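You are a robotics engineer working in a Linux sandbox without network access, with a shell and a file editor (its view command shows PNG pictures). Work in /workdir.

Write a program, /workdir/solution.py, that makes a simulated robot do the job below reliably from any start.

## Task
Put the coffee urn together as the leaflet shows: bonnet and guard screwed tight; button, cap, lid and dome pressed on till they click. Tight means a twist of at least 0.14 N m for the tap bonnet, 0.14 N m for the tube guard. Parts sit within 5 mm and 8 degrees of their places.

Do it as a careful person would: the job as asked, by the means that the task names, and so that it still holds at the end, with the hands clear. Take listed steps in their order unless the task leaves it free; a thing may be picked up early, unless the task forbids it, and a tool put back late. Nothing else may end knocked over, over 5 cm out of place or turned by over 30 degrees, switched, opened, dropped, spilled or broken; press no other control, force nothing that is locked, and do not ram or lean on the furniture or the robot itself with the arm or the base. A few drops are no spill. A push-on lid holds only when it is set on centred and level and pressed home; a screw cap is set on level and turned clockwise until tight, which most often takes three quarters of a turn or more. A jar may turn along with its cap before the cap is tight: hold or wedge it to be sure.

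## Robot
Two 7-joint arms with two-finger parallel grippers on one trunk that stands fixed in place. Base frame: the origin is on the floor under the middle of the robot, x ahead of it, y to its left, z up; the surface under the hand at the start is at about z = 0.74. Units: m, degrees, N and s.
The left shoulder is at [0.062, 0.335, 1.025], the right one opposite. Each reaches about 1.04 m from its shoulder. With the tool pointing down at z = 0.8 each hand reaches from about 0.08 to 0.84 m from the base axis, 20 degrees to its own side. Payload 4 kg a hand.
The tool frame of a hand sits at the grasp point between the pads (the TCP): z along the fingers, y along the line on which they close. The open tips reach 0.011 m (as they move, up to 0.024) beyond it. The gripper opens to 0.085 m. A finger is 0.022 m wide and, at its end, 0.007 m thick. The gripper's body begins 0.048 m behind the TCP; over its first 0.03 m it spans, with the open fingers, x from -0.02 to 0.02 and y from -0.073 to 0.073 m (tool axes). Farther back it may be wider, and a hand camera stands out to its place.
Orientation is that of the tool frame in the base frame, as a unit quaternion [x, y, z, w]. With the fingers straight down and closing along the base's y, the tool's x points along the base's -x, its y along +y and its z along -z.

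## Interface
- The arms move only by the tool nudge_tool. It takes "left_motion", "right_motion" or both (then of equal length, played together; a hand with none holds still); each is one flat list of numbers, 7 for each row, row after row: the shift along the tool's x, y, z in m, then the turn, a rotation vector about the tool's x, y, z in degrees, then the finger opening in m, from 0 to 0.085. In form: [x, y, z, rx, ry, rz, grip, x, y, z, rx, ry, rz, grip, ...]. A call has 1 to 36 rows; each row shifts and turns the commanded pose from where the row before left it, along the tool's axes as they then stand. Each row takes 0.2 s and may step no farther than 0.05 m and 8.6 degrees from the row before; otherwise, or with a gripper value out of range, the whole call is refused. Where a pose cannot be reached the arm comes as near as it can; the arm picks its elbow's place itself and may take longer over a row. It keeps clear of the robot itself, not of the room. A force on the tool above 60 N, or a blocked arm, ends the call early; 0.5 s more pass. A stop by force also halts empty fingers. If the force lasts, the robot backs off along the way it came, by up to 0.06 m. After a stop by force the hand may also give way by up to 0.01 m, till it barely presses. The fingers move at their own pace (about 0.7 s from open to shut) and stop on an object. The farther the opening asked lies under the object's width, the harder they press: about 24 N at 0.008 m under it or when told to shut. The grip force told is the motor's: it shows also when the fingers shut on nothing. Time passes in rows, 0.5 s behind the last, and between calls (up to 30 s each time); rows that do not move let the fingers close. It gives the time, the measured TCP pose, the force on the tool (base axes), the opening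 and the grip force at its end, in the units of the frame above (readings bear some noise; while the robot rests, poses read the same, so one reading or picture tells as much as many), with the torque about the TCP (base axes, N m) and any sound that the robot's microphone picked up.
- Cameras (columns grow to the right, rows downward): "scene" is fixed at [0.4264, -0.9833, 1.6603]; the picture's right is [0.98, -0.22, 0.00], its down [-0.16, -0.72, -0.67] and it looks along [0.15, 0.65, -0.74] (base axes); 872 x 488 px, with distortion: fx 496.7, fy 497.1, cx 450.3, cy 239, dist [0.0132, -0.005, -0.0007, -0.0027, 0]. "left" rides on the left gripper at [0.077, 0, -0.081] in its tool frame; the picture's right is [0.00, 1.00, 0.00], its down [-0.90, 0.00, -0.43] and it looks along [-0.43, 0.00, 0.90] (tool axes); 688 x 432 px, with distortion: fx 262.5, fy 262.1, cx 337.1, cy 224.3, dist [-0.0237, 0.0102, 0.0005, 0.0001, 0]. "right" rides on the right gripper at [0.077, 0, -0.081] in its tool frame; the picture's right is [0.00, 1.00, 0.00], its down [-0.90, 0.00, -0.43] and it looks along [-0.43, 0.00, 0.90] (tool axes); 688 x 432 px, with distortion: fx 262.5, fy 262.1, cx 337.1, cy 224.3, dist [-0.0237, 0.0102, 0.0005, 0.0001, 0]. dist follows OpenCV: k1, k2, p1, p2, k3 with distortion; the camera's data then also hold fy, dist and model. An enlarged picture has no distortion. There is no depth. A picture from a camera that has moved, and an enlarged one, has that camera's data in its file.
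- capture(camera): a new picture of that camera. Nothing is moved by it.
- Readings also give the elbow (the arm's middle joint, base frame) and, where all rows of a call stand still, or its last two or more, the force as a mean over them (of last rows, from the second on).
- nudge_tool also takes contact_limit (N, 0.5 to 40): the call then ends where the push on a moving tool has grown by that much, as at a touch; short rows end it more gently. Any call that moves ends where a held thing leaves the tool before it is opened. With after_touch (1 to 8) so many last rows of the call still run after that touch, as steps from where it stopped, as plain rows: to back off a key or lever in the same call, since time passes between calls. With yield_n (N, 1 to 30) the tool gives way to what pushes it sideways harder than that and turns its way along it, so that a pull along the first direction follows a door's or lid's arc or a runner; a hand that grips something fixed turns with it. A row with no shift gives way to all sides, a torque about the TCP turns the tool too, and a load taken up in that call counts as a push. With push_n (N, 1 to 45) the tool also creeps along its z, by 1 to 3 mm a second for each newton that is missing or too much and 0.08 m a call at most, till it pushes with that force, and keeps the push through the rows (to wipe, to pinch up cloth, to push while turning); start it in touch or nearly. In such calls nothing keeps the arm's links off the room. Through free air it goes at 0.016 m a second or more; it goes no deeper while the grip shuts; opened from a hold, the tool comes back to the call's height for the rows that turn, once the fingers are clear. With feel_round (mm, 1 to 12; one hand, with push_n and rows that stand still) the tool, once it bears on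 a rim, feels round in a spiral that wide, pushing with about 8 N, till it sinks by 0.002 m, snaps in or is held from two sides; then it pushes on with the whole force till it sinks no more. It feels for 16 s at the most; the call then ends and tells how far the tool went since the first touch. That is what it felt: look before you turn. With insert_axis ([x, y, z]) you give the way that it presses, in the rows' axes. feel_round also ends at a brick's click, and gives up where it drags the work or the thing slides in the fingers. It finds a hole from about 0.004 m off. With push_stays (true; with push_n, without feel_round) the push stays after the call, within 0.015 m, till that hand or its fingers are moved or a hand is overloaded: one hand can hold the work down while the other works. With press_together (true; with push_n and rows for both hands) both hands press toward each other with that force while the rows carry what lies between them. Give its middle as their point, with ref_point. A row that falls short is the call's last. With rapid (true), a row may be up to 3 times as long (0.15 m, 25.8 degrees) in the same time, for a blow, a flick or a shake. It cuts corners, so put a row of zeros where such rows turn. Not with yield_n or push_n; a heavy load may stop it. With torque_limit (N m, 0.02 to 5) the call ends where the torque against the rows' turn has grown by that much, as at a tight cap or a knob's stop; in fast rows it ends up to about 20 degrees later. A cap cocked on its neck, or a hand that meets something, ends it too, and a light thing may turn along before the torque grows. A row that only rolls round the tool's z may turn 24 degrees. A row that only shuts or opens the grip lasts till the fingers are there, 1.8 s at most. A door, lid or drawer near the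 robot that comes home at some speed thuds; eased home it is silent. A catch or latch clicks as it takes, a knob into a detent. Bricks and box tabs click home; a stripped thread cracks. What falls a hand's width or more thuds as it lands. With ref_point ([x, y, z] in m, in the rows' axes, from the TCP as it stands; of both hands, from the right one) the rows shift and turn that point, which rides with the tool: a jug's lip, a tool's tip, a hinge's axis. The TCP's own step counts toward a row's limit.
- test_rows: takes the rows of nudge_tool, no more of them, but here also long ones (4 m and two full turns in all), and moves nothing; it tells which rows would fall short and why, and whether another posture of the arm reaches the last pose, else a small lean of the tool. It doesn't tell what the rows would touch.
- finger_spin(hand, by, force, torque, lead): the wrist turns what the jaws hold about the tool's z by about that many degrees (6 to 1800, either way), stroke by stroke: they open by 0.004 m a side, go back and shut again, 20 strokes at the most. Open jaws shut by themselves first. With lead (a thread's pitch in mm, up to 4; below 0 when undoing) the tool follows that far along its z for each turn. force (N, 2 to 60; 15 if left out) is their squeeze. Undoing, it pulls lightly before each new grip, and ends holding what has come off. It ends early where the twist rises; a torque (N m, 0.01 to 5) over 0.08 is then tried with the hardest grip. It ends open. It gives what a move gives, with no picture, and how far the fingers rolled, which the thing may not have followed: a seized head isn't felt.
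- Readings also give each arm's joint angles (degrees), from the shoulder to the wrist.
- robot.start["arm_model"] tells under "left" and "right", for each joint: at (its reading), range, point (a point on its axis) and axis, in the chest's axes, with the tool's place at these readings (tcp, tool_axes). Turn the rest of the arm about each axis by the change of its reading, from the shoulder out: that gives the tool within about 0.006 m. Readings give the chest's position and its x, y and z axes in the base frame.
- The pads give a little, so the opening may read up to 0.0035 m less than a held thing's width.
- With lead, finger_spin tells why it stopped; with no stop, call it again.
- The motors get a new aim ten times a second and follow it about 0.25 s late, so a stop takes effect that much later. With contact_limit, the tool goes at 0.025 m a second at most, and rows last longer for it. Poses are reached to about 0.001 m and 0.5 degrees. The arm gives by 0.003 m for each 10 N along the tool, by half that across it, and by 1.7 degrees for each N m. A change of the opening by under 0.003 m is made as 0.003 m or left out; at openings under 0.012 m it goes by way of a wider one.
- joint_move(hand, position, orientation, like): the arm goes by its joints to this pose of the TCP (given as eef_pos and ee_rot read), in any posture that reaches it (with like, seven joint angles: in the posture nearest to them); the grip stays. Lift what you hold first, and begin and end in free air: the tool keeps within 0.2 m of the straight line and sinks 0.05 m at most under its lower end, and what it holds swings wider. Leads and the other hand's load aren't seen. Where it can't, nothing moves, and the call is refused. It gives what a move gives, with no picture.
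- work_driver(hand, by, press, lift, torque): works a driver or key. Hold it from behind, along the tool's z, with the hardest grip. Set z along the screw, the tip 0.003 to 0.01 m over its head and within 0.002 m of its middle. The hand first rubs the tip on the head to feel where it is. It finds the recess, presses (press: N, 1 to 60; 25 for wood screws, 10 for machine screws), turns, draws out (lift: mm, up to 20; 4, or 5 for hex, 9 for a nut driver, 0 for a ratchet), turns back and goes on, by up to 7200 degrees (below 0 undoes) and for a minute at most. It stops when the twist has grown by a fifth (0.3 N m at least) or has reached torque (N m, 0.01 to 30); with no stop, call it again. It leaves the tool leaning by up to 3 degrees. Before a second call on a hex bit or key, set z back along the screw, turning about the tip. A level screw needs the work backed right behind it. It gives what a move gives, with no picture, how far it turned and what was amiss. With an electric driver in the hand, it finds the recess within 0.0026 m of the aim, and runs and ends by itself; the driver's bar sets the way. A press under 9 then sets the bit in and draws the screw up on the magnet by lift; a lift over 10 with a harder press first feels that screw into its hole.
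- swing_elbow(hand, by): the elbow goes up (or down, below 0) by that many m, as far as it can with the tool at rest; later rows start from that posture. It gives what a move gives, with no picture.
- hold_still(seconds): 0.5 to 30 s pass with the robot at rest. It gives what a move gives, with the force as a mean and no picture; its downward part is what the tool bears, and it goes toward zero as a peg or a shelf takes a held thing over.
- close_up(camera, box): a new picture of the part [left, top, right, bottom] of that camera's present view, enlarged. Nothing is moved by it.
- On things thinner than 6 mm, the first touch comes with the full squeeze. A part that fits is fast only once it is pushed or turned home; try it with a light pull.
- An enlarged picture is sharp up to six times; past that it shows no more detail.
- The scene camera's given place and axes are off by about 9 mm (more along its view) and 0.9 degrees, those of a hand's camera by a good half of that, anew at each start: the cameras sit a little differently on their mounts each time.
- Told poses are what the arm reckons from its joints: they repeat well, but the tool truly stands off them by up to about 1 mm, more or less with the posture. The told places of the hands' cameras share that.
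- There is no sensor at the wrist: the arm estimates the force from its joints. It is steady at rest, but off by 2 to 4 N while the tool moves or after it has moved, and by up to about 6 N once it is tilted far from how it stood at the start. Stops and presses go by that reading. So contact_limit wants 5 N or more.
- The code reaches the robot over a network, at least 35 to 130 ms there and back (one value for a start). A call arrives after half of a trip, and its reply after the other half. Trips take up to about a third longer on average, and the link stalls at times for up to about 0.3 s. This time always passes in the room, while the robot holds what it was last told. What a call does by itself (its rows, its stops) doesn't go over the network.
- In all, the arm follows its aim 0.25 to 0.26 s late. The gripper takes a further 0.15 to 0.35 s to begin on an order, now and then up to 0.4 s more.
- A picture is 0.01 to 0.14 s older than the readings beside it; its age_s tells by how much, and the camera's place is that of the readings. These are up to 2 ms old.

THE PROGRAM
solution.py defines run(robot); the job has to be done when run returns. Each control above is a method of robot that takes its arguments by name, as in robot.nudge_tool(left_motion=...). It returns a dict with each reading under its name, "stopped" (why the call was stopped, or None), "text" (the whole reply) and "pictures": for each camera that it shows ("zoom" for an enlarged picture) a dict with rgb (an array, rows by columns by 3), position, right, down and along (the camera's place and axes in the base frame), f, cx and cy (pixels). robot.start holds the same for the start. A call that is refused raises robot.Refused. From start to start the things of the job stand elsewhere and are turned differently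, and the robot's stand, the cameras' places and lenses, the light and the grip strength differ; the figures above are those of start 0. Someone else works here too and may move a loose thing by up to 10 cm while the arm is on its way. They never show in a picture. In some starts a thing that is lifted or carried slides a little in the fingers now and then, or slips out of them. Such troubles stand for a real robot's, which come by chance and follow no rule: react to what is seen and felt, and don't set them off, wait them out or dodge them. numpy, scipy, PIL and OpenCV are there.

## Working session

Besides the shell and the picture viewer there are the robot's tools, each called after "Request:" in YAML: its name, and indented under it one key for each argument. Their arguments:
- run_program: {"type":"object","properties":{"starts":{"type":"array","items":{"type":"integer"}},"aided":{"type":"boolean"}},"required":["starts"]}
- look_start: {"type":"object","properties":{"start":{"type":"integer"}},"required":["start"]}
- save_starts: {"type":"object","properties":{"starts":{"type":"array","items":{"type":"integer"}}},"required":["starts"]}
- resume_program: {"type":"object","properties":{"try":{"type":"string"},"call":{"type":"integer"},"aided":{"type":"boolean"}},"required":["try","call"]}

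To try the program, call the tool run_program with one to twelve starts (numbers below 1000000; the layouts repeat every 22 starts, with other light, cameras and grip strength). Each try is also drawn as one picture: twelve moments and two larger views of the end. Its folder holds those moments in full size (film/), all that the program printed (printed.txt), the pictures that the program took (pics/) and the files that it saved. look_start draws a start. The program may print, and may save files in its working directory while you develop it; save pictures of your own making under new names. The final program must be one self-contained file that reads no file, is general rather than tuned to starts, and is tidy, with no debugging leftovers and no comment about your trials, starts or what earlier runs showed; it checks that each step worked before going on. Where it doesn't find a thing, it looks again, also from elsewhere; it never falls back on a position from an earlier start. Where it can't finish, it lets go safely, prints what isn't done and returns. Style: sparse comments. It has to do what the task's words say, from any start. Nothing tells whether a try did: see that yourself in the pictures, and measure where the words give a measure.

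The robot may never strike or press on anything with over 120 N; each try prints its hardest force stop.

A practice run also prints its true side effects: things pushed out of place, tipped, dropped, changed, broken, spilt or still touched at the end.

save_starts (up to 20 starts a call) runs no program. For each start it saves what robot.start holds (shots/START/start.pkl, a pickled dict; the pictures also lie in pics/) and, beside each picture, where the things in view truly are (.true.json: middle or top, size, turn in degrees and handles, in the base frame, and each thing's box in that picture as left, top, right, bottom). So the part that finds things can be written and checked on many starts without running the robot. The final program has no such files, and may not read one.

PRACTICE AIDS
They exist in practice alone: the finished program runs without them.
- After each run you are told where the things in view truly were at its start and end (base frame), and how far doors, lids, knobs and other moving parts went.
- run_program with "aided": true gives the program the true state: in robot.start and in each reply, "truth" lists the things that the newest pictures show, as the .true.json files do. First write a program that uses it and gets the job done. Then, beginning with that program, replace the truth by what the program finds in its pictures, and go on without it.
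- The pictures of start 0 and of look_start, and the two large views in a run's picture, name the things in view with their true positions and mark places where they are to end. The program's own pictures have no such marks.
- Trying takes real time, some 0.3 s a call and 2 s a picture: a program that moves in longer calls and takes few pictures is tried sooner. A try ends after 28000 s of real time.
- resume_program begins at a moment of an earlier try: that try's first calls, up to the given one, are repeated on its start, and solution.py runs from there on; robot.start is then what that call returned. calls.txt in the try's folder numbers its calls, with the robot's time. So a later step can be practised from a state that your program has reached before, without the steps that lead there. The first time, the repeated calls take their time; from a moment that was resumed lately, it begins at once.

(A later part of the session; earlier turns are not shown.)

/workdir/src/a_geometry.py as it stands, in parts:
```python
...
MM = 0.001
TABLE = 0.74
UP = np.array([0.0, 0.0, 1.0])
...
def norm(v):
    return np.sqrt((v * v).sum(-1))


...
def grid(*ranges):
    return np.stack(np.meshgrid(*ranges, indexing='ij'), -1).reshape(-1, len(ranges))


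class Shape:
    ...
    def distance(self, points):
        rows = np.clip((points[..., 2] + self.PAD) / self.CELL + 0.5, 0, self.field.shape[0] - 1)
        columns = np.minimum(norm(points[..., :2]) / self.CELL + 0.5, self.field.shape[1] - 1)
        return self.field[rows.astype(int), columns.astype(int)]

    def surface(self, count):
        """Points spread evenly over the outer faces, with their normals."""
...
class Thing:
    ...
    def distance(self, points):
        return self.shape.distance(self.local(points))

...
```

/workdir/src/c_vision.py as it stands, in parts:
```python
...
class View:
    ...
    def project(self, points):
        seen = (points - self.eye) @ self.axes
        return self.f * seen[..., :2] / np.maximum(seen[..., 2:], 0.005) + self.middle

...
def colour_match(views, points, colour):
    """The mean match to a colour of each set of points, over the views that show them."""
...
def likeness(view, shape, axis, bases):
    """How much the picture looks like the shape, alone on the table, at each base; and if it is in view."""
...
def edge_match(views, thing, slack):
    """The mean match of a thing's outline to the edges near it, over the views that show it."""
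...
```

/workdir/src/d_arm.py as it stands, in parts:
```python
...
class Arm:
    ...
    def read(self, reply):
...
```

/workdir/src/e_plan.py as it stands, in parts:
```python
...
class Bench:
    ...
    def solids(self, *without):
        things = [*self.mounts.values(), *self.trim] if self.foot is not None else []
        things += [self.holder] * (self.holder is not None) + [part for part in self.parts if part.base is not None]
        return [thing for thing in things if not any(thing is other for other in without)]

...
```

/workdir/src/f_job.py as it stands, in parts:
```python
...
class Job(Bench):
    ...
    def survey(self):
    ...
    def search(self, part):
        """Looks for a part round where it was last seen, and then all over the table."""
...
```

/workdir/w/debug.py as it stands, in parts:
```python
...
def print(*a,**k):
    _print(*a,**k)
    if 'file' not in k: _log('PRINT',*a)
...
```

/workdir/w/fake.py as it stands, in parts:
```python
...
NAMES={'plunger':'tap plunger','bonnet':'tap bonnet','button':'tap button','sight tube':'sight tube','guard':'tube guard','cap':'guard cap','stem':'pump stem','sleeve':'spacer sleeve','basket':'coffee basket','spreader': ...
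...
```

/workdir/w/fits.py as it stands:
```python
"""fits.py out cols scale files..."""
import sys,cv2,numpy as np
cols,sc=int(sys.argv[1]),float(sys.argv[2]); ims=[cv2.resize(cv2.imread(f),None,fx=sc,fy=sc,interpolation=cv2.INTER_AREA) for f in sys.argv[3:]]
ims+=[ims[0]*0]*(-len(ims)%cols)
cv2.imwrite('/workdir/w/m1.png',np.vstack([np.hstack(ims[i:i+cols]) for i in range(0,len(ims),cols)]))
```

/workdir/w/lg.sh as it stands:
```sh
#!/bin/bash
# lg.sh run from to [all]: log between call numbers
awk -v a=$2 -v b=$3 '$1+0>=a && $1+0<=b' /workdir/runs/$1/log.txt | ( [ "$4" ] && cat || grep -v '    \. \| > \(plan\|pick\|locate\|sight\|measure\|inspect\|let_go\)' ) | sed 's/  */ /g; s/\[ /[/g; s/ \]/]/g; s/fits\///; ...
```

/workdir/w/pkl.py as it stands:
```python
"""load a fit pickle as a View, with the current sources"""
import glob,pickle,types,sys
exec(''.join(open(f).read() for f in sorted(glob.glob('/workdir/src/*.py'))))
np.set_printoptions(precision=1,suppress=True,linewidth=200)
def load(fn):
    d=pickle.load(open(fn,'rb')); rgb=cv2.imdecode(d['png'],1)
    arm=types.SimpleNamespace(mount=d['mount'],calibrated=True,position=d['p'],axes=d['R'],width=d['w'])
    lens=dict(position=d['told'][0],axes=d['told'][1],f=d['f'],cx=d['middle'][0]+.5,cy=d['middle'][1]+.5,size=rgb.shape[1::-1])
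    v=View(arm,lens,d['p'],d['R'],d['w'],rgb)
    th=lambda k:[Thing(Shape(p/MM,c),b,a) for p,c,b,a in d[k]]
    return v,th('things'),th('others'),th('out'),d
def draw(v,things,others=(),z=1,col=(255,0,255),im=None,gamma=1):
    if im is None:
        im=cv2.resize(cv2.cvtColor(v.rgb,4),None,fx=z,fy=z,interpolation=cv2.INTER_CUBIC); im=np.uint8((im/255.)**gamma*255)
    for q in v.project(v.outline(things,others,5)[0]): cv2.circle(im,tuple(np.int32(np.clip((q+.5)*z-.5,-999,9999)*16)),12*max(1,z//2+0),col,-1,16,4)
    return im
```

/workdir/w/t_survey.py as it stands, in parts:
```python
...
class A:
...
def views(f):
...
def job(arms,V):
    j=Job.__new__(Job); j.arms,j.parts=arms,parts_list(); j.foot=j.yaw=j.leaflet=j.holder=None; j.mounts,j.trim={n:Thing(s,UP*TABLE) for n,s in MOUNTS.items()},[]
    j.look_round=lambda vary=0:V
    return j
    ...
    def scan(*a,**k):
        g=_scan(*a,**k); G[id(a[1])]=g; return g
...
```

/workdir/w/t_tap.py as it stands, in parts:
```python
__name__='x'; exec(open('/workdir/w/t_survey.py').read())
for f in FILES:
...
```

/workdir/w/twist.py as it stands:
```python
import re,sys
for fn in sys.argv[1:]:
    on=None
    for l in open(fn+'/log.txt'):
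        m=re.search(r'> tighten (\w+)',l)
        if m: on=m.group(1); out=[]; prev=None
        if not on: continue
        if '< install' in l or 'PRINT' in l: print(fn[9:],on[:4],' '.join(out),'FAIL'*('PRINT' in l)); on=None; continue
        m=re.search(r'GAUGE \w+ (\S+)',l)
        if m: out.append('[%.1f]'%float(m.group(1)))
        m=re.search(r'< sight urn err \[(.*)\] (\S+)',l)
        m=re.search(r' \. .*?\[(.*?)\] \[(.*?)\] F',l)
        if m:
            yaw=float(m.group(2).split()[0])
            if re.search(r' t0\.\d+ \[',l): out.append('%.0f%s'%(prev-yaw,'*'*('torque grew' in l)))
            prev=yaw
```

```bash
cd /workdir && grep -n "PRINT\|TRUTH\|< survey\|< search" runs/022_start16/log.txt | cut -c1-220 | head -50
```

```text
24:34 t44 < survey STATE 34 urn err [0.  4.1] 2.0 area [ 390. 1095. -690.  695.] plun:0 bonn:1 butt:1 sigh:1 guar:2 cap:1 stem:1 slee:2 bask:2 spre:2 lid:2 dome:1 mounts [array([ 1.7, -2.3, -0.1,  0.3,  0.1, -0.1]), arra
170:137 t250    TRUTH moved tap button [ 694. -157.    9.] 67.0 0 -> [ 713. -190.   10.] 66.0 0
172:138 t252    TRUTH moved tap button [ 713. -190.   10.] 66.0 0 -> [ 730. -219.    9.] 64.0 0
176:139 t252 PRINT Trying again: the button is not where it was.
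185:149 t264 < search err [-1.2  0.8  0.5] tilt 0.0/0 cpu0.5
294:212 t353    TRUTH moved tube guard [ 530. -451.   13.] -122.0 92 -> [ 526. -455.   12.] -132.0 92
296:213 t355    TRUTH moved tube guard [ 526. -455.   12.] -132.0 92 -> [ 523. -459.   12.] -132.0 92
567:402 t669    TRUTH moved spacer sleeve [657.  -6. 143.] -154.0 0 -> [657.  -5. 131.] -146.0 0
592:415 t689 PRINT Trying again: the basket slipped out of the fingers.
599:423 t698 < search err [0.4 2.1 0. ] tilt 180.0/0 cpu0.6
602:423 t698 PRINT Trying again: no hand can bring the basket to the urn.
613:435 t716 < search err [-3.6 -1.9  0. ] tilt 180.0/0 cpu0.7
616:435 t716 PRINT Trying again: no hand can bring the basket to the urn.
639:466 t758 < search err [ 2. -1.  0.] tilt 180.0/0 cpu2.2
642:466 t758 PRINT Trying again: no hand can bring the basket to the urn.
653:478 t778 < search err [-2.  1.  0.] tilt 180.0/0 cpu0.7
656:478 t778 PRINT Trying again: no hand can bring the basket to the urn.
667:490 t796 < search err [ 0. -3.  0.] tilt 180.0/0 cpu0.7
670:490 t796 PRINT Trying again: no hand can bring the basket to the urn.
691:519 t834 < search err [14.  5.  0.] tilt 180.0/0 cpu2.3
694:519 t834 PRINT Trying again: no hand can bring the basket to the urn.
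705:531 t854 < search err [-2.  1.  0.] tilt 180.0/0 cpu0.7
708:531 t854 PRINT Trying again: no hand can bring the basket to the urn.
719:543 t873 < search err [ 0. -3.  0.] tilt 180.0/0 cpu0.8
722:543 t873 PRINT Trying again: no hand can bring the basket to the urn.
742:571 t909 < search err [ 2. -1.  0.] tilt 180.0/0 cpu2.4
745:571 t909 PRINT Trying again: no hand can bring the basket to the urn.
756:583 t930 < search err [-2.  1.  0.] tilt 180.0/0 cpu0.7
759:583 t930 PRINT Trying again: no hand can bring the basket to the urn.
770:595 t948 < search err [-6. -3.  0.] tilt 180.0/0 cpu0.8
773:595 t948 PRINT Trying again: no hand can bring the basket to the urn.
774:595 t948 PRINT Stopping: the basket could not be fitted.
778:598 t954 PRINT Not done: basket, spreader, lid, dome.
```

```bash
cd /workdir && cat w/t_survey.py; ls runs/022_start13 runs/022_start13/pics | head -40
```

```text
"""offline survey on saved wide views"""
exec(open('/workdir/w/pkl.py').read())
exec([l for l in open('/workdir/w/fake.py') if l.startswith('NAMES')][0])
import time
class A:
    def __init__(s): s.mount=np.zeros(6); s.calibrated=False
def views(f):
    arms={'left':A(),'right':A()}; V=[]
    if f.endswith('survey.pkl'):
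        T={}
        for d in pickle.load(open(f,'rb')):
            T.update({t['name']:t for t in d['truth']}); p=d['pic']
            K=np.array([[p['f'],0,p['cx']],[0,p['fy'],p['cy']],[0,0,1]]); K2=K.copy();K2[1,1]=p['f']
            rgb=cv2.undistort(p['rgb'],K,np.array(p['dist'],float),None,K2)
            lens=dict(position=np.array(p['position']),axes=Rotation.from_matrix(np.array([p['right'],p['down'],p['along']]).T).as_matrix(),f=p['f'],cx=p['cx'],cy=p['cy'],size=(688,432))
            V.append(View(arms[d['side']],lens,d['p'],d['R'],d['w'],rgb))
    else:
        W,T,_=pickle.load(open(f,'rb'))
        for d in [d for d in W if d['ctx']=='survey'][:10]:
            rgb=cv2.imdecode(d['png'],1); lens=dict(position=d['told'][0],axes=d['told'][1],f=d['f'],cx=d['middle'][0]+.5,cy=d['middle'][1]+.5,size=rgb.shape[1::-1])
            V.append(View(arms[d['side']],lens,d['p'],d['R'],d['w'],rgb))
    return list(arms.values()),V,T
def job(arms,V):
    j=Job.__new__(Job); j.arms,j.parts=arms,parts_list(); j.foot=j.yaw=j.leaflet=j.holder=None; j.mounts,j.trim={n:Thing(s,UP*TABLE) for n,s in MOUNTS.items()},[]
    j.look_round=lambda vary=0:V
    return j
FILES=sorted(glob.glob('/workdir/runs/*/survey.pkl')+glob.glob('/workdir/runs/*/wide.pkl'))
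if __name__=='__main__':
  for f in [f for f in FILES if any(a in f for a in sys.argv[1:])]:
    arms,V,T=views(f)
    if not T: continue
    j=job(arms,V); G={}; _scan=scan
    def scan(*a,**k):
        g=_scan(*a,**k); G[id(a[1])]=g; return g
    t0=time.time()
    try: j.survey()
    except Setback as e: print(f,e); continue
    finally: scan=_scan
    u=T['urn body']; c=np.array(u['centre'])-0.053*heading(u['yaw']-90.); s=''
    for p in j.parts:
        tc=np.array(T[NAMES[p.name]]['centre']); g=G[id(p.shape)]
        good=max([x[0] for x in g if norm(x[1].centre-tc)<0.03]+[0]); bad=max([x[0] for x in g if norm(x[1].centre-tc)>=0.03]+[0]); e=999 if p.base is None else norm(p.centre-tc)*1000
        if good<0.08 or good<2*bad or e>4: s+=' %s %.0f/%.0f e%.0f|'%(p.name[:5],100*good,100*bad,e)
    print(f.split('/')[3],'urn %.0f %.0f'%(norm((j.foot-c)[:2])*1000,wrap(j.yaw-u['yaw']+90)),s,'t%.0f'%(time.time()-t0))
runs/022_start13:
calls.txt
film
film.png
fits
log.txt
pics
printed.txt
solution.py
state_34.pkl
wide.pkl

runs/022_start13/pics:
000_left.json
000_left.png
000_right.json
000_right.png
000_scene.json
000_scene.png
001_left.json
001_left.png
002_right.json
002_right.png
003_zoom.json
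003_zoom.png
004_zoom.json
004_zoom.png
013_zoom.json
013_zoom.png
016_zoom.json
016_zoom.png
019_zoom.json
019_zoom.png
024_zoom.json
024_zoom.png
031_zoom.json
031_zoom.png
035_zoom.json
035_zoom.png
037_zoom.json
```

View /workdir/runs/022_start13/film.png

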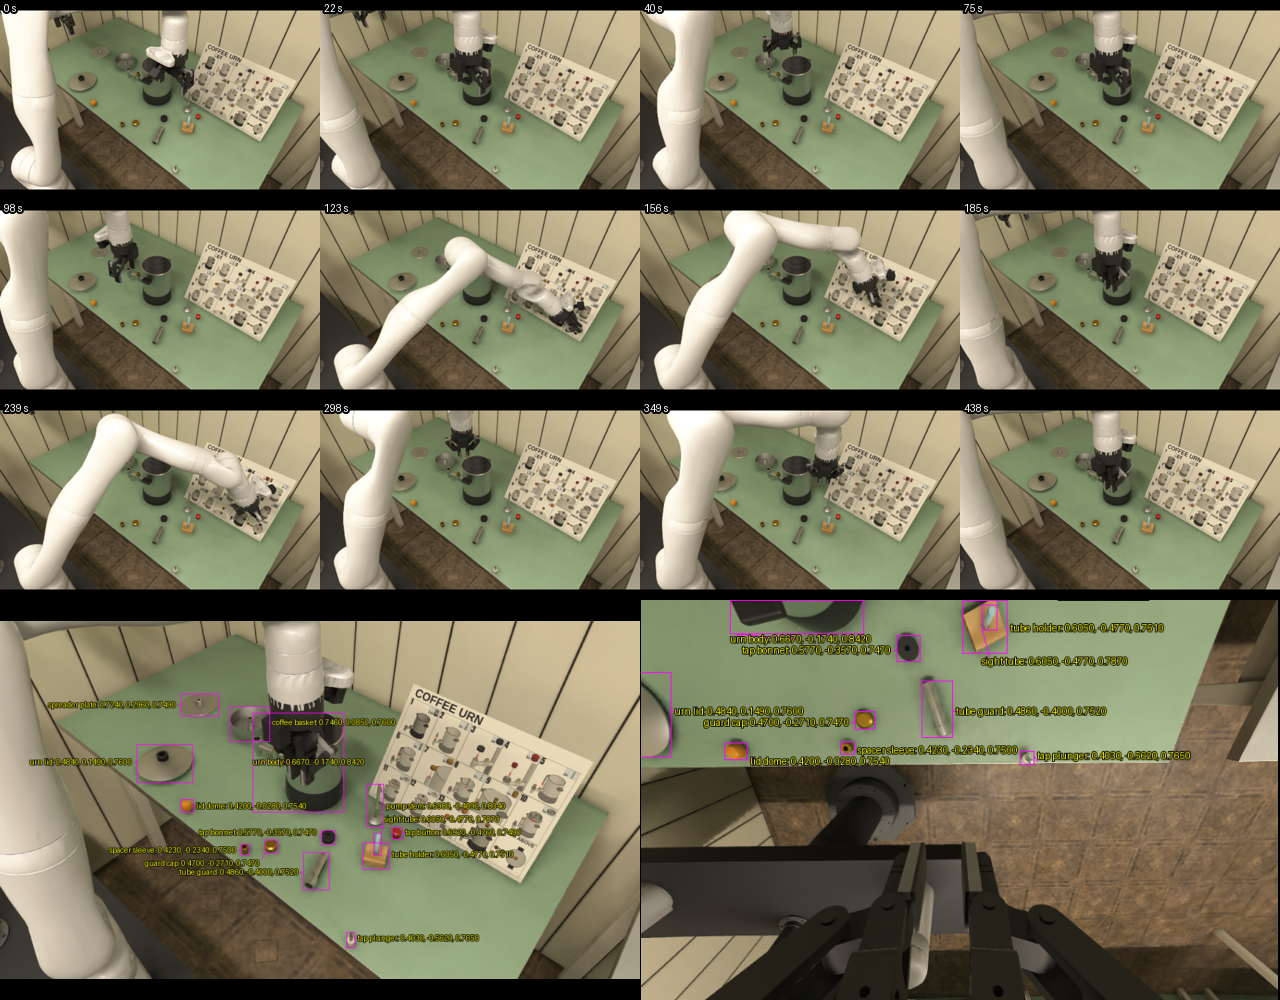

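```bash
cd /workdir && cat > w/t_edge.py <<'E'
import sys
args=sys.argv[1:]; sys.argv=sys.argv[:1]
exec(open('/workdir/w/t_survey.py').read().split("if __name__")[0])
f='/workdir/runs/%s/wide.pkl'%args[0]
arms,V,T=views(f); j=job(arms,V); j.survey()
p=[p for p in j.parts if p.name==args[1]][0]
tc=np.array(T[NAMES[p.name]]['centre']); print(tc, j.area)
p.base=None
known=[*j.solids(p,j.holder),j.leaflet]
for leans in ([0],p.leans):
    g=scan(V,p.shape,leans,j.area+[-.01,.01,-.01,.01],0.0015,known)
    for s,t in g[:6]: print('%.3f'%s,np.round(t.centre,3),'%.0f'%t.lean)
    print()
ims=[]
for v in V:
    c=v.project(tc)
    if 0<c[0]<688 and 0<c[1]<432:
        im=cv2.getRectSubPix(cv2.cvtColor(v.rgb,4),(70,70),tuple(map(float,c))); ims.append(cv2.resize(im,None,fx=4,fy=4,interpolation=cv2.INTER_CUBIC))
        print(likeness(v,p.shape,UP,np.array([[*tc[:2],TABLE]])), edge_match([v],Thing(p.shape,np.r_[tc[:2],TABLE]),0.0045))
cv2.imwrite('/workdir/w/m1.png',np.hstack(ims))
E
python3 w/t_edge.py 022_start13 plunger; cat w/pkl.py | head -20
```

```text
[ 0.4 -0.6  0.8] [ 0.4  1.1 -0.8  0.5]
0.000 [1.1 0.1 0.8] 0
0.000 [1.1 0.3 0.8] 0
0.000 [1.1 0.4 0.8] 0
0.000 [1.1 0.  0.8] 0

0.080 [ 0.8 -0.7  0.7] 90
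0.080 [ 0.8 -0.8  0.7] 90
0.078 [ 0.8 -0.7  0.7] 90
0.061 [ 0.8 -0.7  0.7] 90
0.056 [ 0.8 -0.8  0.7] 90
0.053 [ 0.8 -0.7  0.7] 90

(array([0.5]), array([ True])) 0.21676123
(array([0.3]), array([ True])) 0.12318469
(array([0.]), array([False])) 0.0
(array([0.3]), array([ True])) 0.15729402
"""load a fit pickle as a View, with the current sources"""
import glob,pickle,types,sys
exec(''.join(open(f).read() for f in sorted(glob.glob('/workdir/src/*.py'))))
np.set_printoptions(precision=1,suppress=True,linewidth=200)
def load(fn):
    d=pickle.load(open(fn,'rb')); rgb=cv2.imdecode(d['png'],1)
    arm=types.SimpleNamespace(mount=d['mount'],calibrated=True,position=d['p'],axes=d['R'],width=d['w'])
    lens=dict(position=d['told'][0],axes=d['told'][1],f=d['f'],cx=d['middle'][0]+.5,cy=d['middle'][1]+.5,size=rgb.shape[1::-1])
    v=View(arm,lens,d['p'],d['R'],d['w'],rgb)
    th=lambda k:[Thing(Shape(p/MM,c),b,a) for p,c,b,a in d[k]]
    return v,th('things'),th('others'),th('out'),d
def draw(v,things,others=(),z=1,col=(255,0,255),im=None,gamma=1):
    if im is None:
        im=cv2.resize(cv2.cvtColor(v.rgb,4),None,fx=z,fy=z,interpolation=cv2.INTER_CUBIC); im=np.uint8((im/255.)**gamma*255)
    for q in v.project(v.outline(things,others,5)[0]): cv2.circle(im,tuple(np.int32(np.clip((q+.5)*z-.5,-999,9999)*16)),12*max(1,z//2+0),col,-1,16,4)
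    return im
```

View /workdir/w/m1.png

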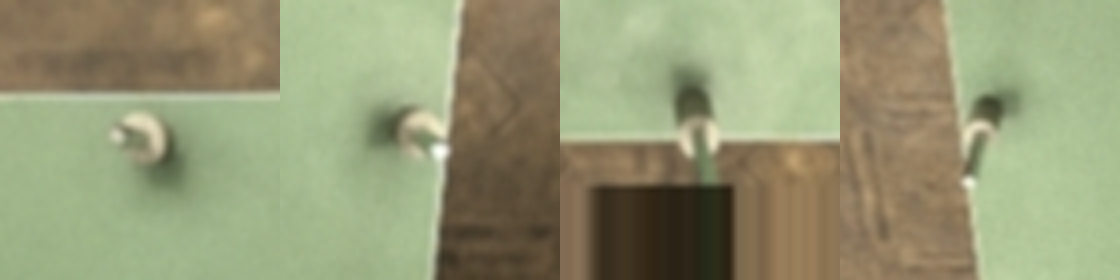

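```bash
cd /workdir && cat >> w/t_edge.py <<'E'
np.set_printoptions(precision=3)
shape=p.shape; area=j.area+[-.01,.01,-.01,.01]; step=0.003; slack=0.0015
xs, ys = np.arange(area[0], area[1], step), np.arange(area[2], area[3], step)
cells = grid(xs, ys, [TABLE]); anchor = shape.surface(60)[0][:, 2].mean()
def widened(values, by):
    kernel = np.ones((2 * int(by / step + 0.5) + 1,) * 2, np.uint8)
    return cv2.dilate(np.float32(values).reshape(len(xs), -1), kernel).ravel()
vacant = np.all([thing.distance(cells + UP * 3 * MM) > shape.radius / 2 for thing in known], 0)
hint=widened(colour_match(V,(cells+UP*anchor)[:,None],'steel'),slack+shape.radius/2)*vacant
i=norm((cells-tc)[:,:2]).argmin(); print('hint',hint[i],'rank',(hint>hint[i]).sum(),(hint>0.08).sum(), j.area)
cv2.imwrite('/workdir/w/m1.png',cv2.resize(np.uint8(np.clip(hint.reshape(len(xs),-1)*400,0,255))[::-1,::-1],None,fx=2,fy=2))
E
python3 w/t_edge.py 022_start13 plunger | tail -1
```

```text
hint 0.5 rank 79 15942 [ 0.395  1.1   -0.84   0.54 ]
```

View /workdir/w/m1.png

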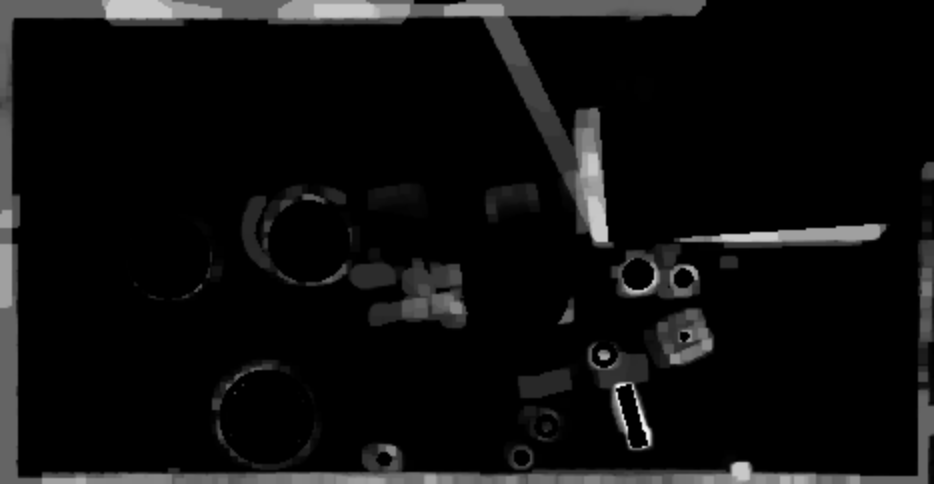

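```bash
cd /workdir && grep -n "PRINT\|TRUTH\|> tighten\|< sight\|< inspect\|inspect q" runs/022_start15/log.txt | sed 's/  */ /g' | cut -c1-170 | sed -n 1,60p; python3 w/twist.py runs/022_start{15,16,18,19,9,10}
```

```text
48:46 t74 < sight urn err [-1.1 1.9] 0.5 cpu0.1
61:57 t90 fit fits/005_plunger_inspect q0.74 shift [0.2 0.9 1.7] turn 0.0
62:57 t90 < inspect err [-0.9 1.3 1.7] tilt 0.0/0 cpu0.2
87:69 t107 < sight urn err [-1.8 1.9] 0.4 cpu0.1
115:95 t137 fit fits/010_bonnet_inspect q0.63 shift [1. 0.5 0.1] turn 0.0
116:95 t137 < inspect err [-0.8 1.3 2.7] tilt 0.0/0 cpu0.1
117:95 t137 > tighten bonnet
123:99 t143 < sight urn err [-0.7 1.9] 0.8 cpu0.2
174:148 t257 < sight urn err [0.8 1.9] 0.1 cpu0.1
177:150 t259 fit fits/013_bonnet_inspect q0.67 shift [-0.8 -0.2 3.8] turn 0.0
178:150 t259 < inspect err [-0. 1.5 3.8] tilt 0.0/0 cpu0.2
179:150 t259 PRINT Trying again: the bonnet is not seen to be screwed down.
180:150 t259 > tighten bonnet
186:154 t265 < sight urn err [-1.6 1.9] 0.0 cpu0.2
227:193 t315 < sight urn err [1.7 3.7] 1.0 cpu0.2
230:195 t317 fit fits/016_bonnet_inspect q0.67 shift [-0.8 -0. 3.7] turn 0.0
231:195 t317 < inspect err [-0.1 0.9 3.7] tilt 0.0/0 cpu0.2
232:195 t317 PRINT Trying again: the bonnet is not seen to be screwed down.
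233:195 t317 > tighten bonnet
239:199 t323 < sight urn err [-1.1 3.8] 1.0 cpu0.2
282:240 t388 < sight urn err [2. 8.7] 2.3 cpu0.2
285:242 t389 fit fits/019_bonnet_inspect q0.66 shift [-1.1 -0.1 3.6] turn 0.0
286:242 t389 < inspect err [-0.1 1. 3.6] tilt 0.0/0 cpu0.2
287:242 t389 PRINT Trying again: the bonnet is not seen to be screwed down.
288:242 t389 > tighten bonnet
294:246 t395 < sight urn err [0.5 8.7] 3.3 cpu0.2
346:296 t472 < sight urn err [ 2. 13.6] 4.3 cpu0.2
349:298 t473 fit fits/022_bonnet_inspect q0.66 shift [-0.9 0.1 3.6] turn 0.0
350:298 t473 < inspect err [-0.1 1.4 3.6] tilt 0.0/0 cpu0.2
351:298 t473 PRINT Trying again: the bonnet is not seen to be screwed down.
352:298 t473 > tighten bonnet
358:302 t480 < sight urn err [-0.6 13.7] 4.2 cpu0.2
365:309 t492 TRUTH moved tap plunger [ 519. -138. 103.] -39.0 0 -> [ 520. -133. 103.] -42.0 0
366:309 t492 TRUTH moved tap bonnet [ 519. -138. 103.] 24.0 0 -> [ 520. -133. 103.] 21.0 0
404:344 t543 < sight urn err [ 2.4 16.7] 5.1 cpu0.2
407:346 t544 fit fits/025_bonnet_inspect q0.62 shift [-1.2 -0.5 2. ] turn 0.0
408:346 t544 < inspect err [-1.1 0.6 2. ] tilt 0.0/0 cpu0.2
434:359 t561 < sight urn err [ 0.2 16.8] 5.4 cpu0.2
447:370 t575 fit fits/030_button_inspect q0.83 shift [0. 0.4 1.4] turn 0.0
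448:370 t575 < inspect err [-1.2 1.6 1.9] tilt 0.0/0 cpu0.1
472:381 t589 < sight urn err [ 0.3 16.8] 8.0 cpu0.1
482:389 t600 fit fits/035_tube_inspect q0.65 shift [-0.1 -0.1 -0.3] turn 0.0
483:389 t600 < inspect err [-2.3 1.2 0.2] tilt 0.0/0 cpu0.1
551:430 t664 < sight urn err [ 0.8 16.8] 8.2 cpu0.2
574:451 t695 fit fits/044_guard_inspect q0.71 shift [-0.5 0.7 2.5] turn 0.0
575:451 t695 < inspect err [-1.2 0.6 1.5] tilt 0.0/0 cpu0.2
576:451 t695 > tighten guard
581:454 t699 < sight urn err [ 0.7 16.8] 8.8 cpu0.2
632:503 t814 < sight urn err [ 1.3 17.7] 8.2 cpu0.2
635:505 t816 fit fits/047_guard_inspect q0.61 shift [-1.4 0.2 1.8] turn 0.0
636:505 t816 < inspect err [-1.7 1.2 1.8] tilt 0.0/0 cpu0.2
662:518 t832 < sight urn err [-0.8 17.7] 8.5 cpu0.2
679:533 t848 fit fits/052_cap_inspect q0.79 shift [1.5 0.4 2.5] turn 0.0
680:533 t848 < inspect err [-0.8 0.8 2.1] tilt 0.0/0 cpu0.1
704:544 t864 PRINT Trying again: the urn is not where it was.
733:577 t911 < sight urn err [-0.8 0.1] -1.0 cpu0.2
746:588 t931 fit fits/060_stem_inspect q0.67 shift [0.1 0.3 0.9] turn 0.0
747:588 t931 < inspect err [-1.3 -0. 1.1] tilt 0.0/0 cpu0.2
778:606 t956 < sight urn err [-1.3 0.9] -1.0 cpu0.2
788:615 t974 TRUTH moved spacer sleeve [ 684. -164. 146.] 86.0 0 -> [ 686. -163. 131.] 92.0 0
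start15 bonn 188 188 188 187 188 112 30 23* 24* 26* FAIL
start15 bonn 13* 13* 14* 26* 26* 3* 29* FAIL
start15 bonn 188 21* 16* 22* 27* 2* 26* 4* FAIL
start15 bonn 18* 16* 167* 20* 18* 19* 29* 28* 4* 27* FAIL
start15 bonn 59* 22* 21* 21* 29 29* 28* 6* 
start15 guar 114* 188 187 187 188 187 30 30 30 30 
start16 bonn 187 187 187 188 188 112 30 17* 10* 9* 
start16 guar 187 188 187 188 188 112 30 30 30 30 
start18 bonn 188 187 188 188 187 112 30 4* 7* 7* 
start18 guar 187 188 188 187 188 113 30* 30 3* 4* 
start19 bonn 180 180 180 180 180 150 30 14* 14* 17* 
start19 guar 188 188 188 188 188 113 30 30 30 30 
start9 bonn 188 188 187 188 188 113 30 22* 28* 22* 
start9 guar 187 188 188 188 187 113 30 30 30 30 
start10 bonn 105 105 105 105 104 105 105 105 105 105 30 3* 3* 3* 
start10 guar 75 75 75 75 75 74 74 74 75 75 75 74 74 74 29 30 29 6* 
```

```bash
cd /workdir && cat > w/seat.py <<'E'
"""true rotation of the screwed parts, relative to the urn, between pictures"""
import sys,glob,pickle,numpy as np
for r in sys.argv[1:]:
    out=[]
    for part,name in (('bonnet','tap bonnet'),('guard','tube guard')):
        fs=[f for f in sorted(glob.glob(r+'/fits/*_%s_*.pkl'%part))]
        k=[i for i,f in enumerate(fs) if 'inspect' in f]
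        if not k: continue
        ys=[]
        for f in fs[k[0]:]:
            T=pickle.load(open(f,'rb'))['truth']
            ys.append((T[name]['yaw']-T['urn body']['yaw'],T[name]['centre'][2]))
        out.append(part+' '+' '.join('%.0f(%.0f)'%((ys[0][0]-y+180)%360-180,z*1000) for y,z in ys[1:]))
    print(r.split('/')[-1],' | '.join(out))
E
python3 w/seat.py runs/022_start{15,16,18,19,9,10}; python3 w/fits.py 4 0.5 runs/022_start15/fits/0{13,16,25,47}*.jpg runs/022_start{16,18,19,9}/fits/*guard_inspect.jpg
```

```text
022_start15 bonnet 0(847) 0(843) 0(843) 0(843) 0(843) 0(843) 0(843) -6(843) -6(843) -6(843) -1(843) -1(843) -1(843) -6(843) -6(843) | guard 0(885) 0(880) 0(880)
022_start16 bonnet 0(847) 0(843) 0(843) | guard 0(885) 0(880) 0(880)
022_start18 bonnet 0(847) -2(843) -2(843) | guard 0(885) 0(880) 0(880)
022_start19 bonnet 0(847) 0(843) 0(843) | guard 0(885) -5(880) -5(880)
022_start9 bonnet 0(847) 0(843) 0(843) | guard 0(885) -2(880) -2(880)
022_start10 bonnet 0(847) -2(843) -2(843) | guard 0(885) 0(880) 0(880)
```

View /workdir/w/m1.png

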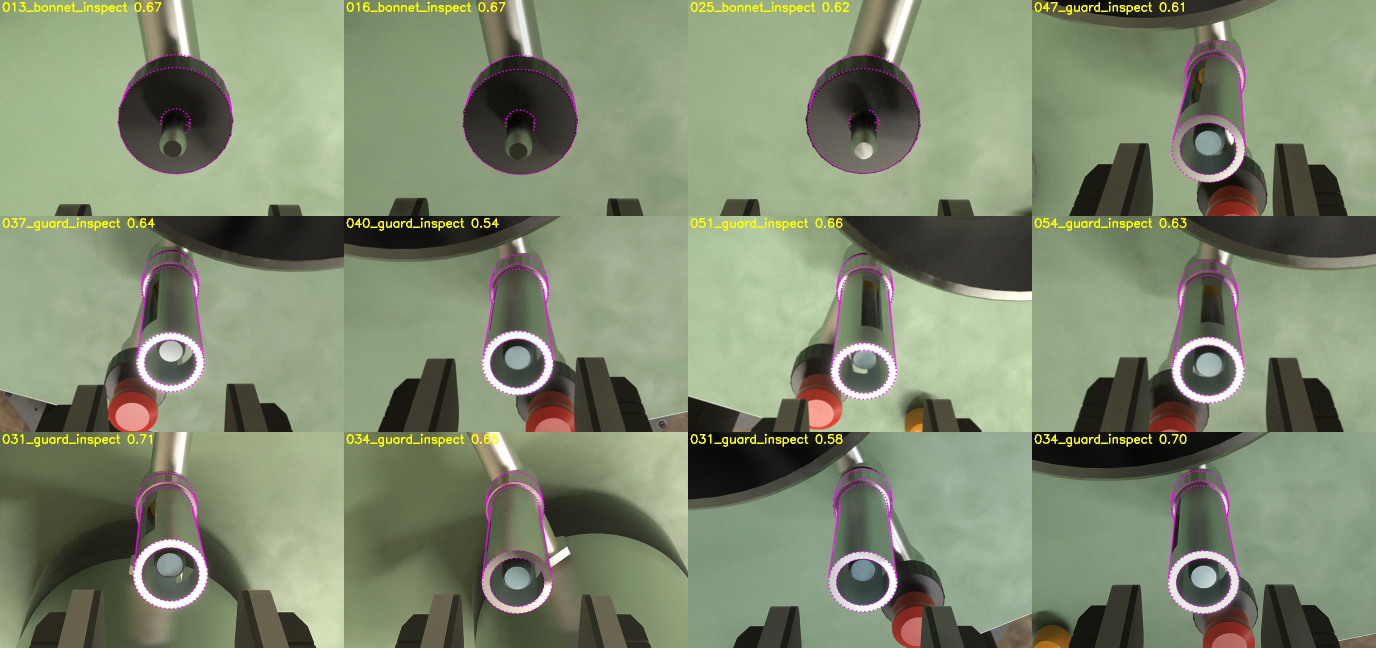

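```bash
cd /workdir && python3 - <<'E'
import glob,re,collections,numpy as np
D=collections.defaultdict(list)
for f in sorted(glob.glob('runs/02[0-2]_*/log.txt')):
    part=None
    for l in open(f):
        m=re.search(r'fits/\d+_(\w+)_inspect q([\d.]+)',l)
        if m: part,q=m.group(1),float(m.group(2))
        m=re.search(r'< inspect err \[\s*(\S+)\s+(\S+)\s+(\S+?)\s*\]',l)
        if m: D[part].append((float(m.group(3)),q))
for k,v in D.items():
    v=np.array(v); print(k,len(v),'z: mean %.1f min %.1f max %.1f'%(v[:,0].mean(),v[:,0].min(),v[:,0].max()),'q min %.2f'%v[:,1].min())
E
grep -n "sight tube\|PRINT" runs/022_start18/log.txt | head -20 | cut -c1-150; cat w/ins.py; python3 w/ins.py runs/022_start18
```

```text
bonnet 26 z: mean 2.5 min -0.4 max 6.5 q min 0.59
button 15 z: mean 1.5 min 0.8 max 2.4 q min 0.81
tube 15 z: mean 0.7 min -0.1 max 1.8 q min 0.63
guard 21 z: mean 1.0 min -0.5 max 1.9 q min 0.54
plunger 15 z: mean 1.1 min 0.4 max 1.9 q min 0.70
cap 14 z: mean 1.8 min 1.1 max 2.7 q min 0.78
stem 14 z: mean 0.8 min -0.3 max 1.4 q min 0.54
sleeve 14 z: mean 1.8 min 1.0 max 2.8 q min 0.58
basket 13 z: mean 1.8 min 0.3 max 2.9 q min 0.60
spreader 13 z: mean 1.9 min -0.0 max 3.3 q min 0.69
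lid 13 z: mean 1.3 min 0.3 max 2.7 q min 0.56
dome 13 z: mean -1.1 min -1.9 max 0.1 q min 0.77
218:168 t271 > install sight tube
219:168 t271 > pick sight tube
220:168 t271 > plan sight tube
224:170 t275 > locate right sight tube
232:176 t282 > insert right sight tube 
358:286 t400 PRINT Trying again: the sight tube does not go in.
360:287 t401 > insert right sight tube 
471:381 t501 > inspect right sight tube 
976:718 t1002 PRINT The urn is together.
"""per run: touches (height of base) during each insert"""
import re,sys
for fn in sys.argv[1:]:
    out=[];on=False
    for l in open(fn+'/log.txt'):
        m=re.search(r'> insert \w+ (?:sight )?(\w+)',l)
        if m: on=True; out.append(' '+m.group(1)[:4]+':')
        if '> let_go' in l or 'PRINT' in l: on=False
        m=re.search(r' b([\d.]+) .*force on the tool changed',l)
        if on and m: out[-1]+='%.0f,'%float(m.group(1))
    print(fn[5:],''.join(out))
022_start18  plun:78, bonn:102, butt:120, tube:107,107,108,107,108,108,107,108,107,108,108,107,108,108,107,108,107,108,108,108,108,108,108,108, tube:108,108,108,108,108,108,108,108,107,108,108,108,108,108,108,108,108,108,108, guar:101, cap:179, stem: slee: bask:144, spre: lid:201, dome:230,
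```

```bash
cd /workdir && grep -B1 "< inspect err" runs/02[0-2]_*/log.txt | grep -A1 "bonnet_inspect" | grep -v "^--" | sed 's/  */ /g; s/log.txt//; s/runs.//' | paste - - | awk '{print $1,$5,$6,$7,$8,$9,$10,$11,$12,$13,$14,$15,$16,$17,$18,$19,$20,$21,$22}' | cut -c1-150; W=200 w/lg.sh 022_start18 168 190 all | head -48
```

```text
020_start3/-34 q0.75 shift [0.6 0.7 1.4] turn 0.0 020_start3/:34 t127 < inspect err [1.2 1.4 3.2] tilt 0.0/0 cpu0.2
021_start10/-85 q0.75 shift [ 1. -0.3 1.5] turn 0.0 021_start10/:85 t134 < inspect err [ 0.5 -0.1 4.7] tilt
021_start11/-81 q0.61 shift [ 0.1 -0.1 0.4] turn 0.0 021_start11/:81 t128 < inspect err [-0.5 -0.8 2.2] tilt 0.0/0
021_start12/-82 q0.59 shift [ 0. -0. -0.3] turn 0.0 021_start12/:82 t117 < inspect err [0.7 1.4 1.4] tilt 0.0/0
021_start14/-94 q0.62 shift [0.3 0.8 1.2] turn 0.0 021_start14/:94 t140 < inspect err [0.8 2. 2.2] tilt 0.0/0 cpu0.1
021_start15/-212 q0.62 shift [ 0.5 -0.4 0.6] turn 0.0 021_start15/:212 t333 < inspect err [-1.3 -0.4 2.5] tilt 0.0/0
021_start6/-81 q0.65 shift [-1. -0.3 -1.9] turn 0.0 021_start6/:81 t116 < inspect err [ 0.9 0.3 -0.4] tilt 0.0/0
021_start8/-81 q0.66 shift [-0. -0.1 0.4] turn 0.0 021_start8/:81 t120 < inspect err [1.3 0.6 1.7] tilt 0.0/0 cpu0.1
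021_start9/-92 q0.64 shift [-0.2 0.3 -0.6] turn 0.0 021_start9/:92 t138 < inspect err [-1.5 0.4 1.2] tilt 0.0/0 cpu0.1
022_start10/-90 q0.75 shift [ 0.8 -0. 3. ] turn 0.0 022_start10/:90 t140 < inspect err [ 0.3 -0.6 4.6]
022_start10/-165 q0.65 shift [-0.5 -0.3 1.8] turn 0.0 022_start10/:165 t277 < inspect err [ 0.7 -0.7 1.8] tilt 0.0/0
022_start15/-95 q0.63 shift [1. 0.5 0.1] turn 0.0 022_start15/:95 t137 < inspect err [-0.8 1.3 2.7] tilt 0.0/0 cpu0.1
022_start15/-150 q0.67 shift [-0.8 -0.2 3.8] turn 0.0 022_start15/:150 t259 < inspect err [-0. 1.5 3.8] tilt 0.0/0 cpu0.2
022_start15/-195 q0.67 shift [-0.8 -0. 3.7] turn 0.0 022_start15/:195 t317 < inspect err [-0.1 0.9 3.7] tilt 0.0/0 cpu0.2
022_start15/-242 q0.66 shift [-1.1 -0.1 3.6] turn 0.0 022_start15/:242 t389 < inspect err [-0.1 1. 3.6] tilt 0.0/0 cpu0.2
022_start15/-298 q0.66 shift [-0.9 0.1 3.6] turn 0.0 022_start15/:298 t473 < inspect err [-0.1 1.4 3.6] tilt 0.0/0 cpu0.2
022_start15/-346 q0.62 shift [-1.2 -0.5 2. ] turn 0.0 022_start15/:346 t544 < inspect err [-1.1 0.6 2. ] tilt
022_start16/-79 q0.62 shift [0.2 0.1 0.2] turn 0.0 022_start16/:79 t123 < inspect err [-0.3 1.4 1.8] tilt 0.0/0 cpu0.1
022_start16/-134 q0.60 shift [-0.8 -0.1 1.5] turn 0.0 022_start16/:134 t245 < inspect err [0.8 1.1 1.5] tilt 0.0/0 cpu0.2
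022_start17/-97 q0.72 shift [-0.2 -0.9 3.1] turn 0.0 022_start17/:97 t152 < inspect err [1. 0.1 6.5] tilt 0.0/0 cpu0.1
022_start18/-87 q0.62 shift [ 1. -0.4 2.3] turn 0.0 022_start18/:87 t129 < inspect err [3.2 2.3 4.4] tilt 0.0/0
022_start18/-141 q0.59 shift [-2.8 -0.7 1.2] turn 0.0 022_start18/:141 t240 < inspect err [2.5 3.3 1.2] tilt 0.0/0 cpu0.2
022_start19/-77 q0.64 shift [0.3 0.1 2.2] turn 0.0 022_start19/:77 t113 < inspect err [ 0.8 -1. 1. ] tilt
022_start19/-133 q0.65 shift [-0.7 -0.8 1.3] turn 0.0 022_start19/:133 t234 < inspect err [ 1.2 -2.1 1.3] tilt 0.0/0
022_start9/-87 q0.65 shift [-0. 0.2 -0.3] turn 0.0 022_start9/:87 t128 < inspect err [-1.5 0.1 1.4] tilt 0.0/0 cpu0.1
022_start9/-145 q0.67 shift [-0.6 -0. 2.2] turn 0.0 022_start9/:145 t246 < inspect err [-0.6 0.8 2.2] tilt 0.0/0 cpu0.2
168 t271 fit 019_button_inspect q0.81 shift [0.1 0.3 1.2] turn 0.0
168 t271 < inspect err [1.3 3.1 1.7] tilt 0.0/0
168 t271 < install STATE 168 cpu1.2
168 t271 > install sight tube
168 t271 > pick sight tube
168 t271 > plan sight tube
168 t271 < plan right [-5.3 10.] None [5.3 10.]
169 t273 . r 4 [553.5 -233.8 198.1] [7.1 21.3] F [-1.4 1.1 -0.7] Tz-0.04 T7+0.05 w22.1 
170 t275 . r 6 [716.6 -394.5 137.1] [-4.8 9.9] F [-1. 1.4 -0.1] Tz0.14 T7+0.20 w22.1 q-4,48,3 
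170 t275 > locate right sight tube
171 t275 fit 020_tube_locate q0.72 shift [0.5 0.6 0.2] turn 0.0
171 t275 < locate err [2.3 2. 0.5] tilt 0.0/0
172 t276 . r 1 [717.1 -394.1 137.1] [-4.8 10.1] F [-2.1 0.1 0.5] Tz0.28 T7+0.32 w22.1 
173 t277 . r 2 [716.7 -394.9 138.3] [-4.8 10.1] F [-1.3 0.8 0.2] Tz0.27 T7+0.33 w22.1 
174 t279 . r 10 c6 [716. -394.8 92.9] [-4.9 10.] F [-0.3 1. 0.4] Tz-0.05 T7-0.05 w22.1 
175 t281 . r 1 [716.7 -394.9 93.5] [-4.8 10.1] F [-0.4 0.6 -0.8] Tz0.00 T7-0.01 w10.1 
176 t282 . r 4 [716.4 -394.9 138.8] [-4.8 10.] F [-1. 1.8 -2.3] Tz-0.05 T7+0.03 w10.1 b50.3 
176 t282 > insert right sight tube 
177 t285 . r 10 [551.9 -227. 191.5] [6.2 8.] F [-0.5 0.3 -0.6] Tz0.13 T7+0.13 w10.1 b103.0 q13,26,1 
178 t286 . r 4 [553. -149.2 212.] [5.8 10.1] F [-1. 0.8 -0.9] Tz0.15 T7+0.17 w10.1 b123.5 
178 t286 > measure_load right
179 t286 fit 021_tube_measure_load q0.52 shift [-2.2 1. 0.1] turn 2.3
179 t286 fit 022_tube_measure_load q0.52 shift [-2.2 1. 0.2] turn 2.2
179 t286 < measure_load err [-0.6 3. -0.9] tilt 2.2/0
179 t286 > sight right socket
180 t286 fit 023_tube_sight q0.67 shift [-0.1 -0.4 0.] turn 0.0
180 t286 < sight urn err [2.1 4.7] 0.6
181 t288 . r 1 [568.2 -150.1 212.1] [5.2 12.2] F [-0.9 0.3 0.1] Tz0.12 T7+0.13 w10.1 b123.7 
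182 t289 . r 2 [568.6 -149.8 200.2] [5.3 12.2] F [-1. 0.9 0.9] Tz0.11 T7+0.13 w10.1 b111.8 
183 t290 . r 2 [569. -149.4 199.3] [5.2 12.2] F [0.5 1.4 0.5] Tz0.08 T7+0.09 w10.1 b110.9 
184 t292 . r 13 c6 [568.9 -149.3 195.8] [5.2 12.3] F [-1.7 0.1 0.8] Tz0.23 T7+0.24 w10.1 b107.4 TOUCH7
185 t292 . r 1 [568.3 -149.7 198.5] [5.2 12.2] F [-1.7 1.2 -1.1] Tz0.12 T7+0.16 w10.1 b110.1 
186 t293 . r 2 [568.9 -149.1 198.9] [5.2 12.2] F [-0.6 1.5 0.3] Tz0.08 T7+0.14 w10.1 b110.5 
187 t295 . r 12 c6 [569.1 -149. 195.7] [5.2 12.2] F [-1. 1.2 0.3] Tz0.14 T7+0.20 w10.1 b107.3 TOUCH6
188 t296 . r 1 [568.8 -149.2 198.5] [5.2 12.2] F [-1. 0.7 0.3] Tz0.15 T7+0.20 w10.1 b110.1 
189 t297 . r 2 [569.5 -148.8 199.2] [5.2 12.3] F [-1.4 0.7 1.1] Tz0.12 T7+0.14 w10.1 b110.8 
190 t299 . r 12 c6 [569.9 -148.9 196.] [5.3 12.3] F [-0.4 -0.1 0.3] Tz0.10 T7+0.10 w10.1 b107.6 TOUCH7
```

```bash
cd /workdir && W=200 w/lg.sh 022_start18 190 382 | head -40; python3 w/fits.py 4 0.5 runs/022_start18/fits/*tube*.jpg
```

```text
212 t321 fit 024_tube_measure_load q0.51 shift [0.2 0.2 -0.] turn 0.5
212 t321 fit 025_tube_measure_load q0.52 shift [0.4 0.3 -0.1] turn 0.6
212 t321 < measure_load err [-0.2 3.2 -0.4] tilt 0.7/2
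213 t321 fit 026_tube_sight q0.67 shift [0.4 0. 0.] turn 0.0
213 t321 < sight urn err [2.5 4.7] 0.6
249 t360 fit 027_tube_measure_load q0.51 shift [-0.4 -0.3 0.1] turn 0.5
249 t360 fit 028_tube_measure_load q0.55 shift [2.2 -0.3 -0.1] turn 2.1
249 t360 < measure_load err [-0.2 2.9 -0.8] tilt 0.4/2
250 t360 fit 029_tube_sight q0.67 shift [-0.3 -0.3 0.] turn 0.0
250 t360 < sight urn err [2.2 4.7] 0.7
286 t400 PRINT Trying again: the sight tube does not go in.
287 t401 > insert right sight tube 
289 t402 fit 030_tube_measure_load q0.51 shift [0.5 0.1 0.] turn 0.5
289 t402 fit 031_tube_measure_load q0.51 shift [0.9 0.2 -0.] turn 1.0
289 t402 < measure_load err [-0.6 2.5 0.3] tilt 0.6/2
290 t402 fit 032_tube_sight q0.66 shift [-0.1 0.4 0.] turn 0.0
290 t402 < sight urn err [2.1 4.7] 0.5
325 t439 fit 033_tube_measure_load q0.50 shift [0.3 0.1 0.] turn 0.5
325 t439 fit 034_tube_measure_load q0.51 shift [2.5 0.2 -0.3] turn 2.0
325 t439 < measure_load err [-0.2 2.5 -0.2] tilt 0.6/2
326 t439 fit 035_tube_sight q0.67 shift [0.4 0. 0.] turn 0.0
326 t439 < sight urn err [2.4 4.7] 0.5
364 t480 fit 036_tube_measure_load q0.52 shift [-0.1 0. 0.1] turn 0.4
364 t480 fit 037_tube_measure_load q0.52 shift [-0.1 0. 0.1] turn 0.4
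364 t480 < measure_load err [-0.3 2.5 -0.3] tilt 0.5/2
365 t480 fit 038_tube_sight q0.67 shift [-0.2 -0.3 0.] turn 0.0
365 t480 < sight urn err [2.3 4.7] 0.7
```

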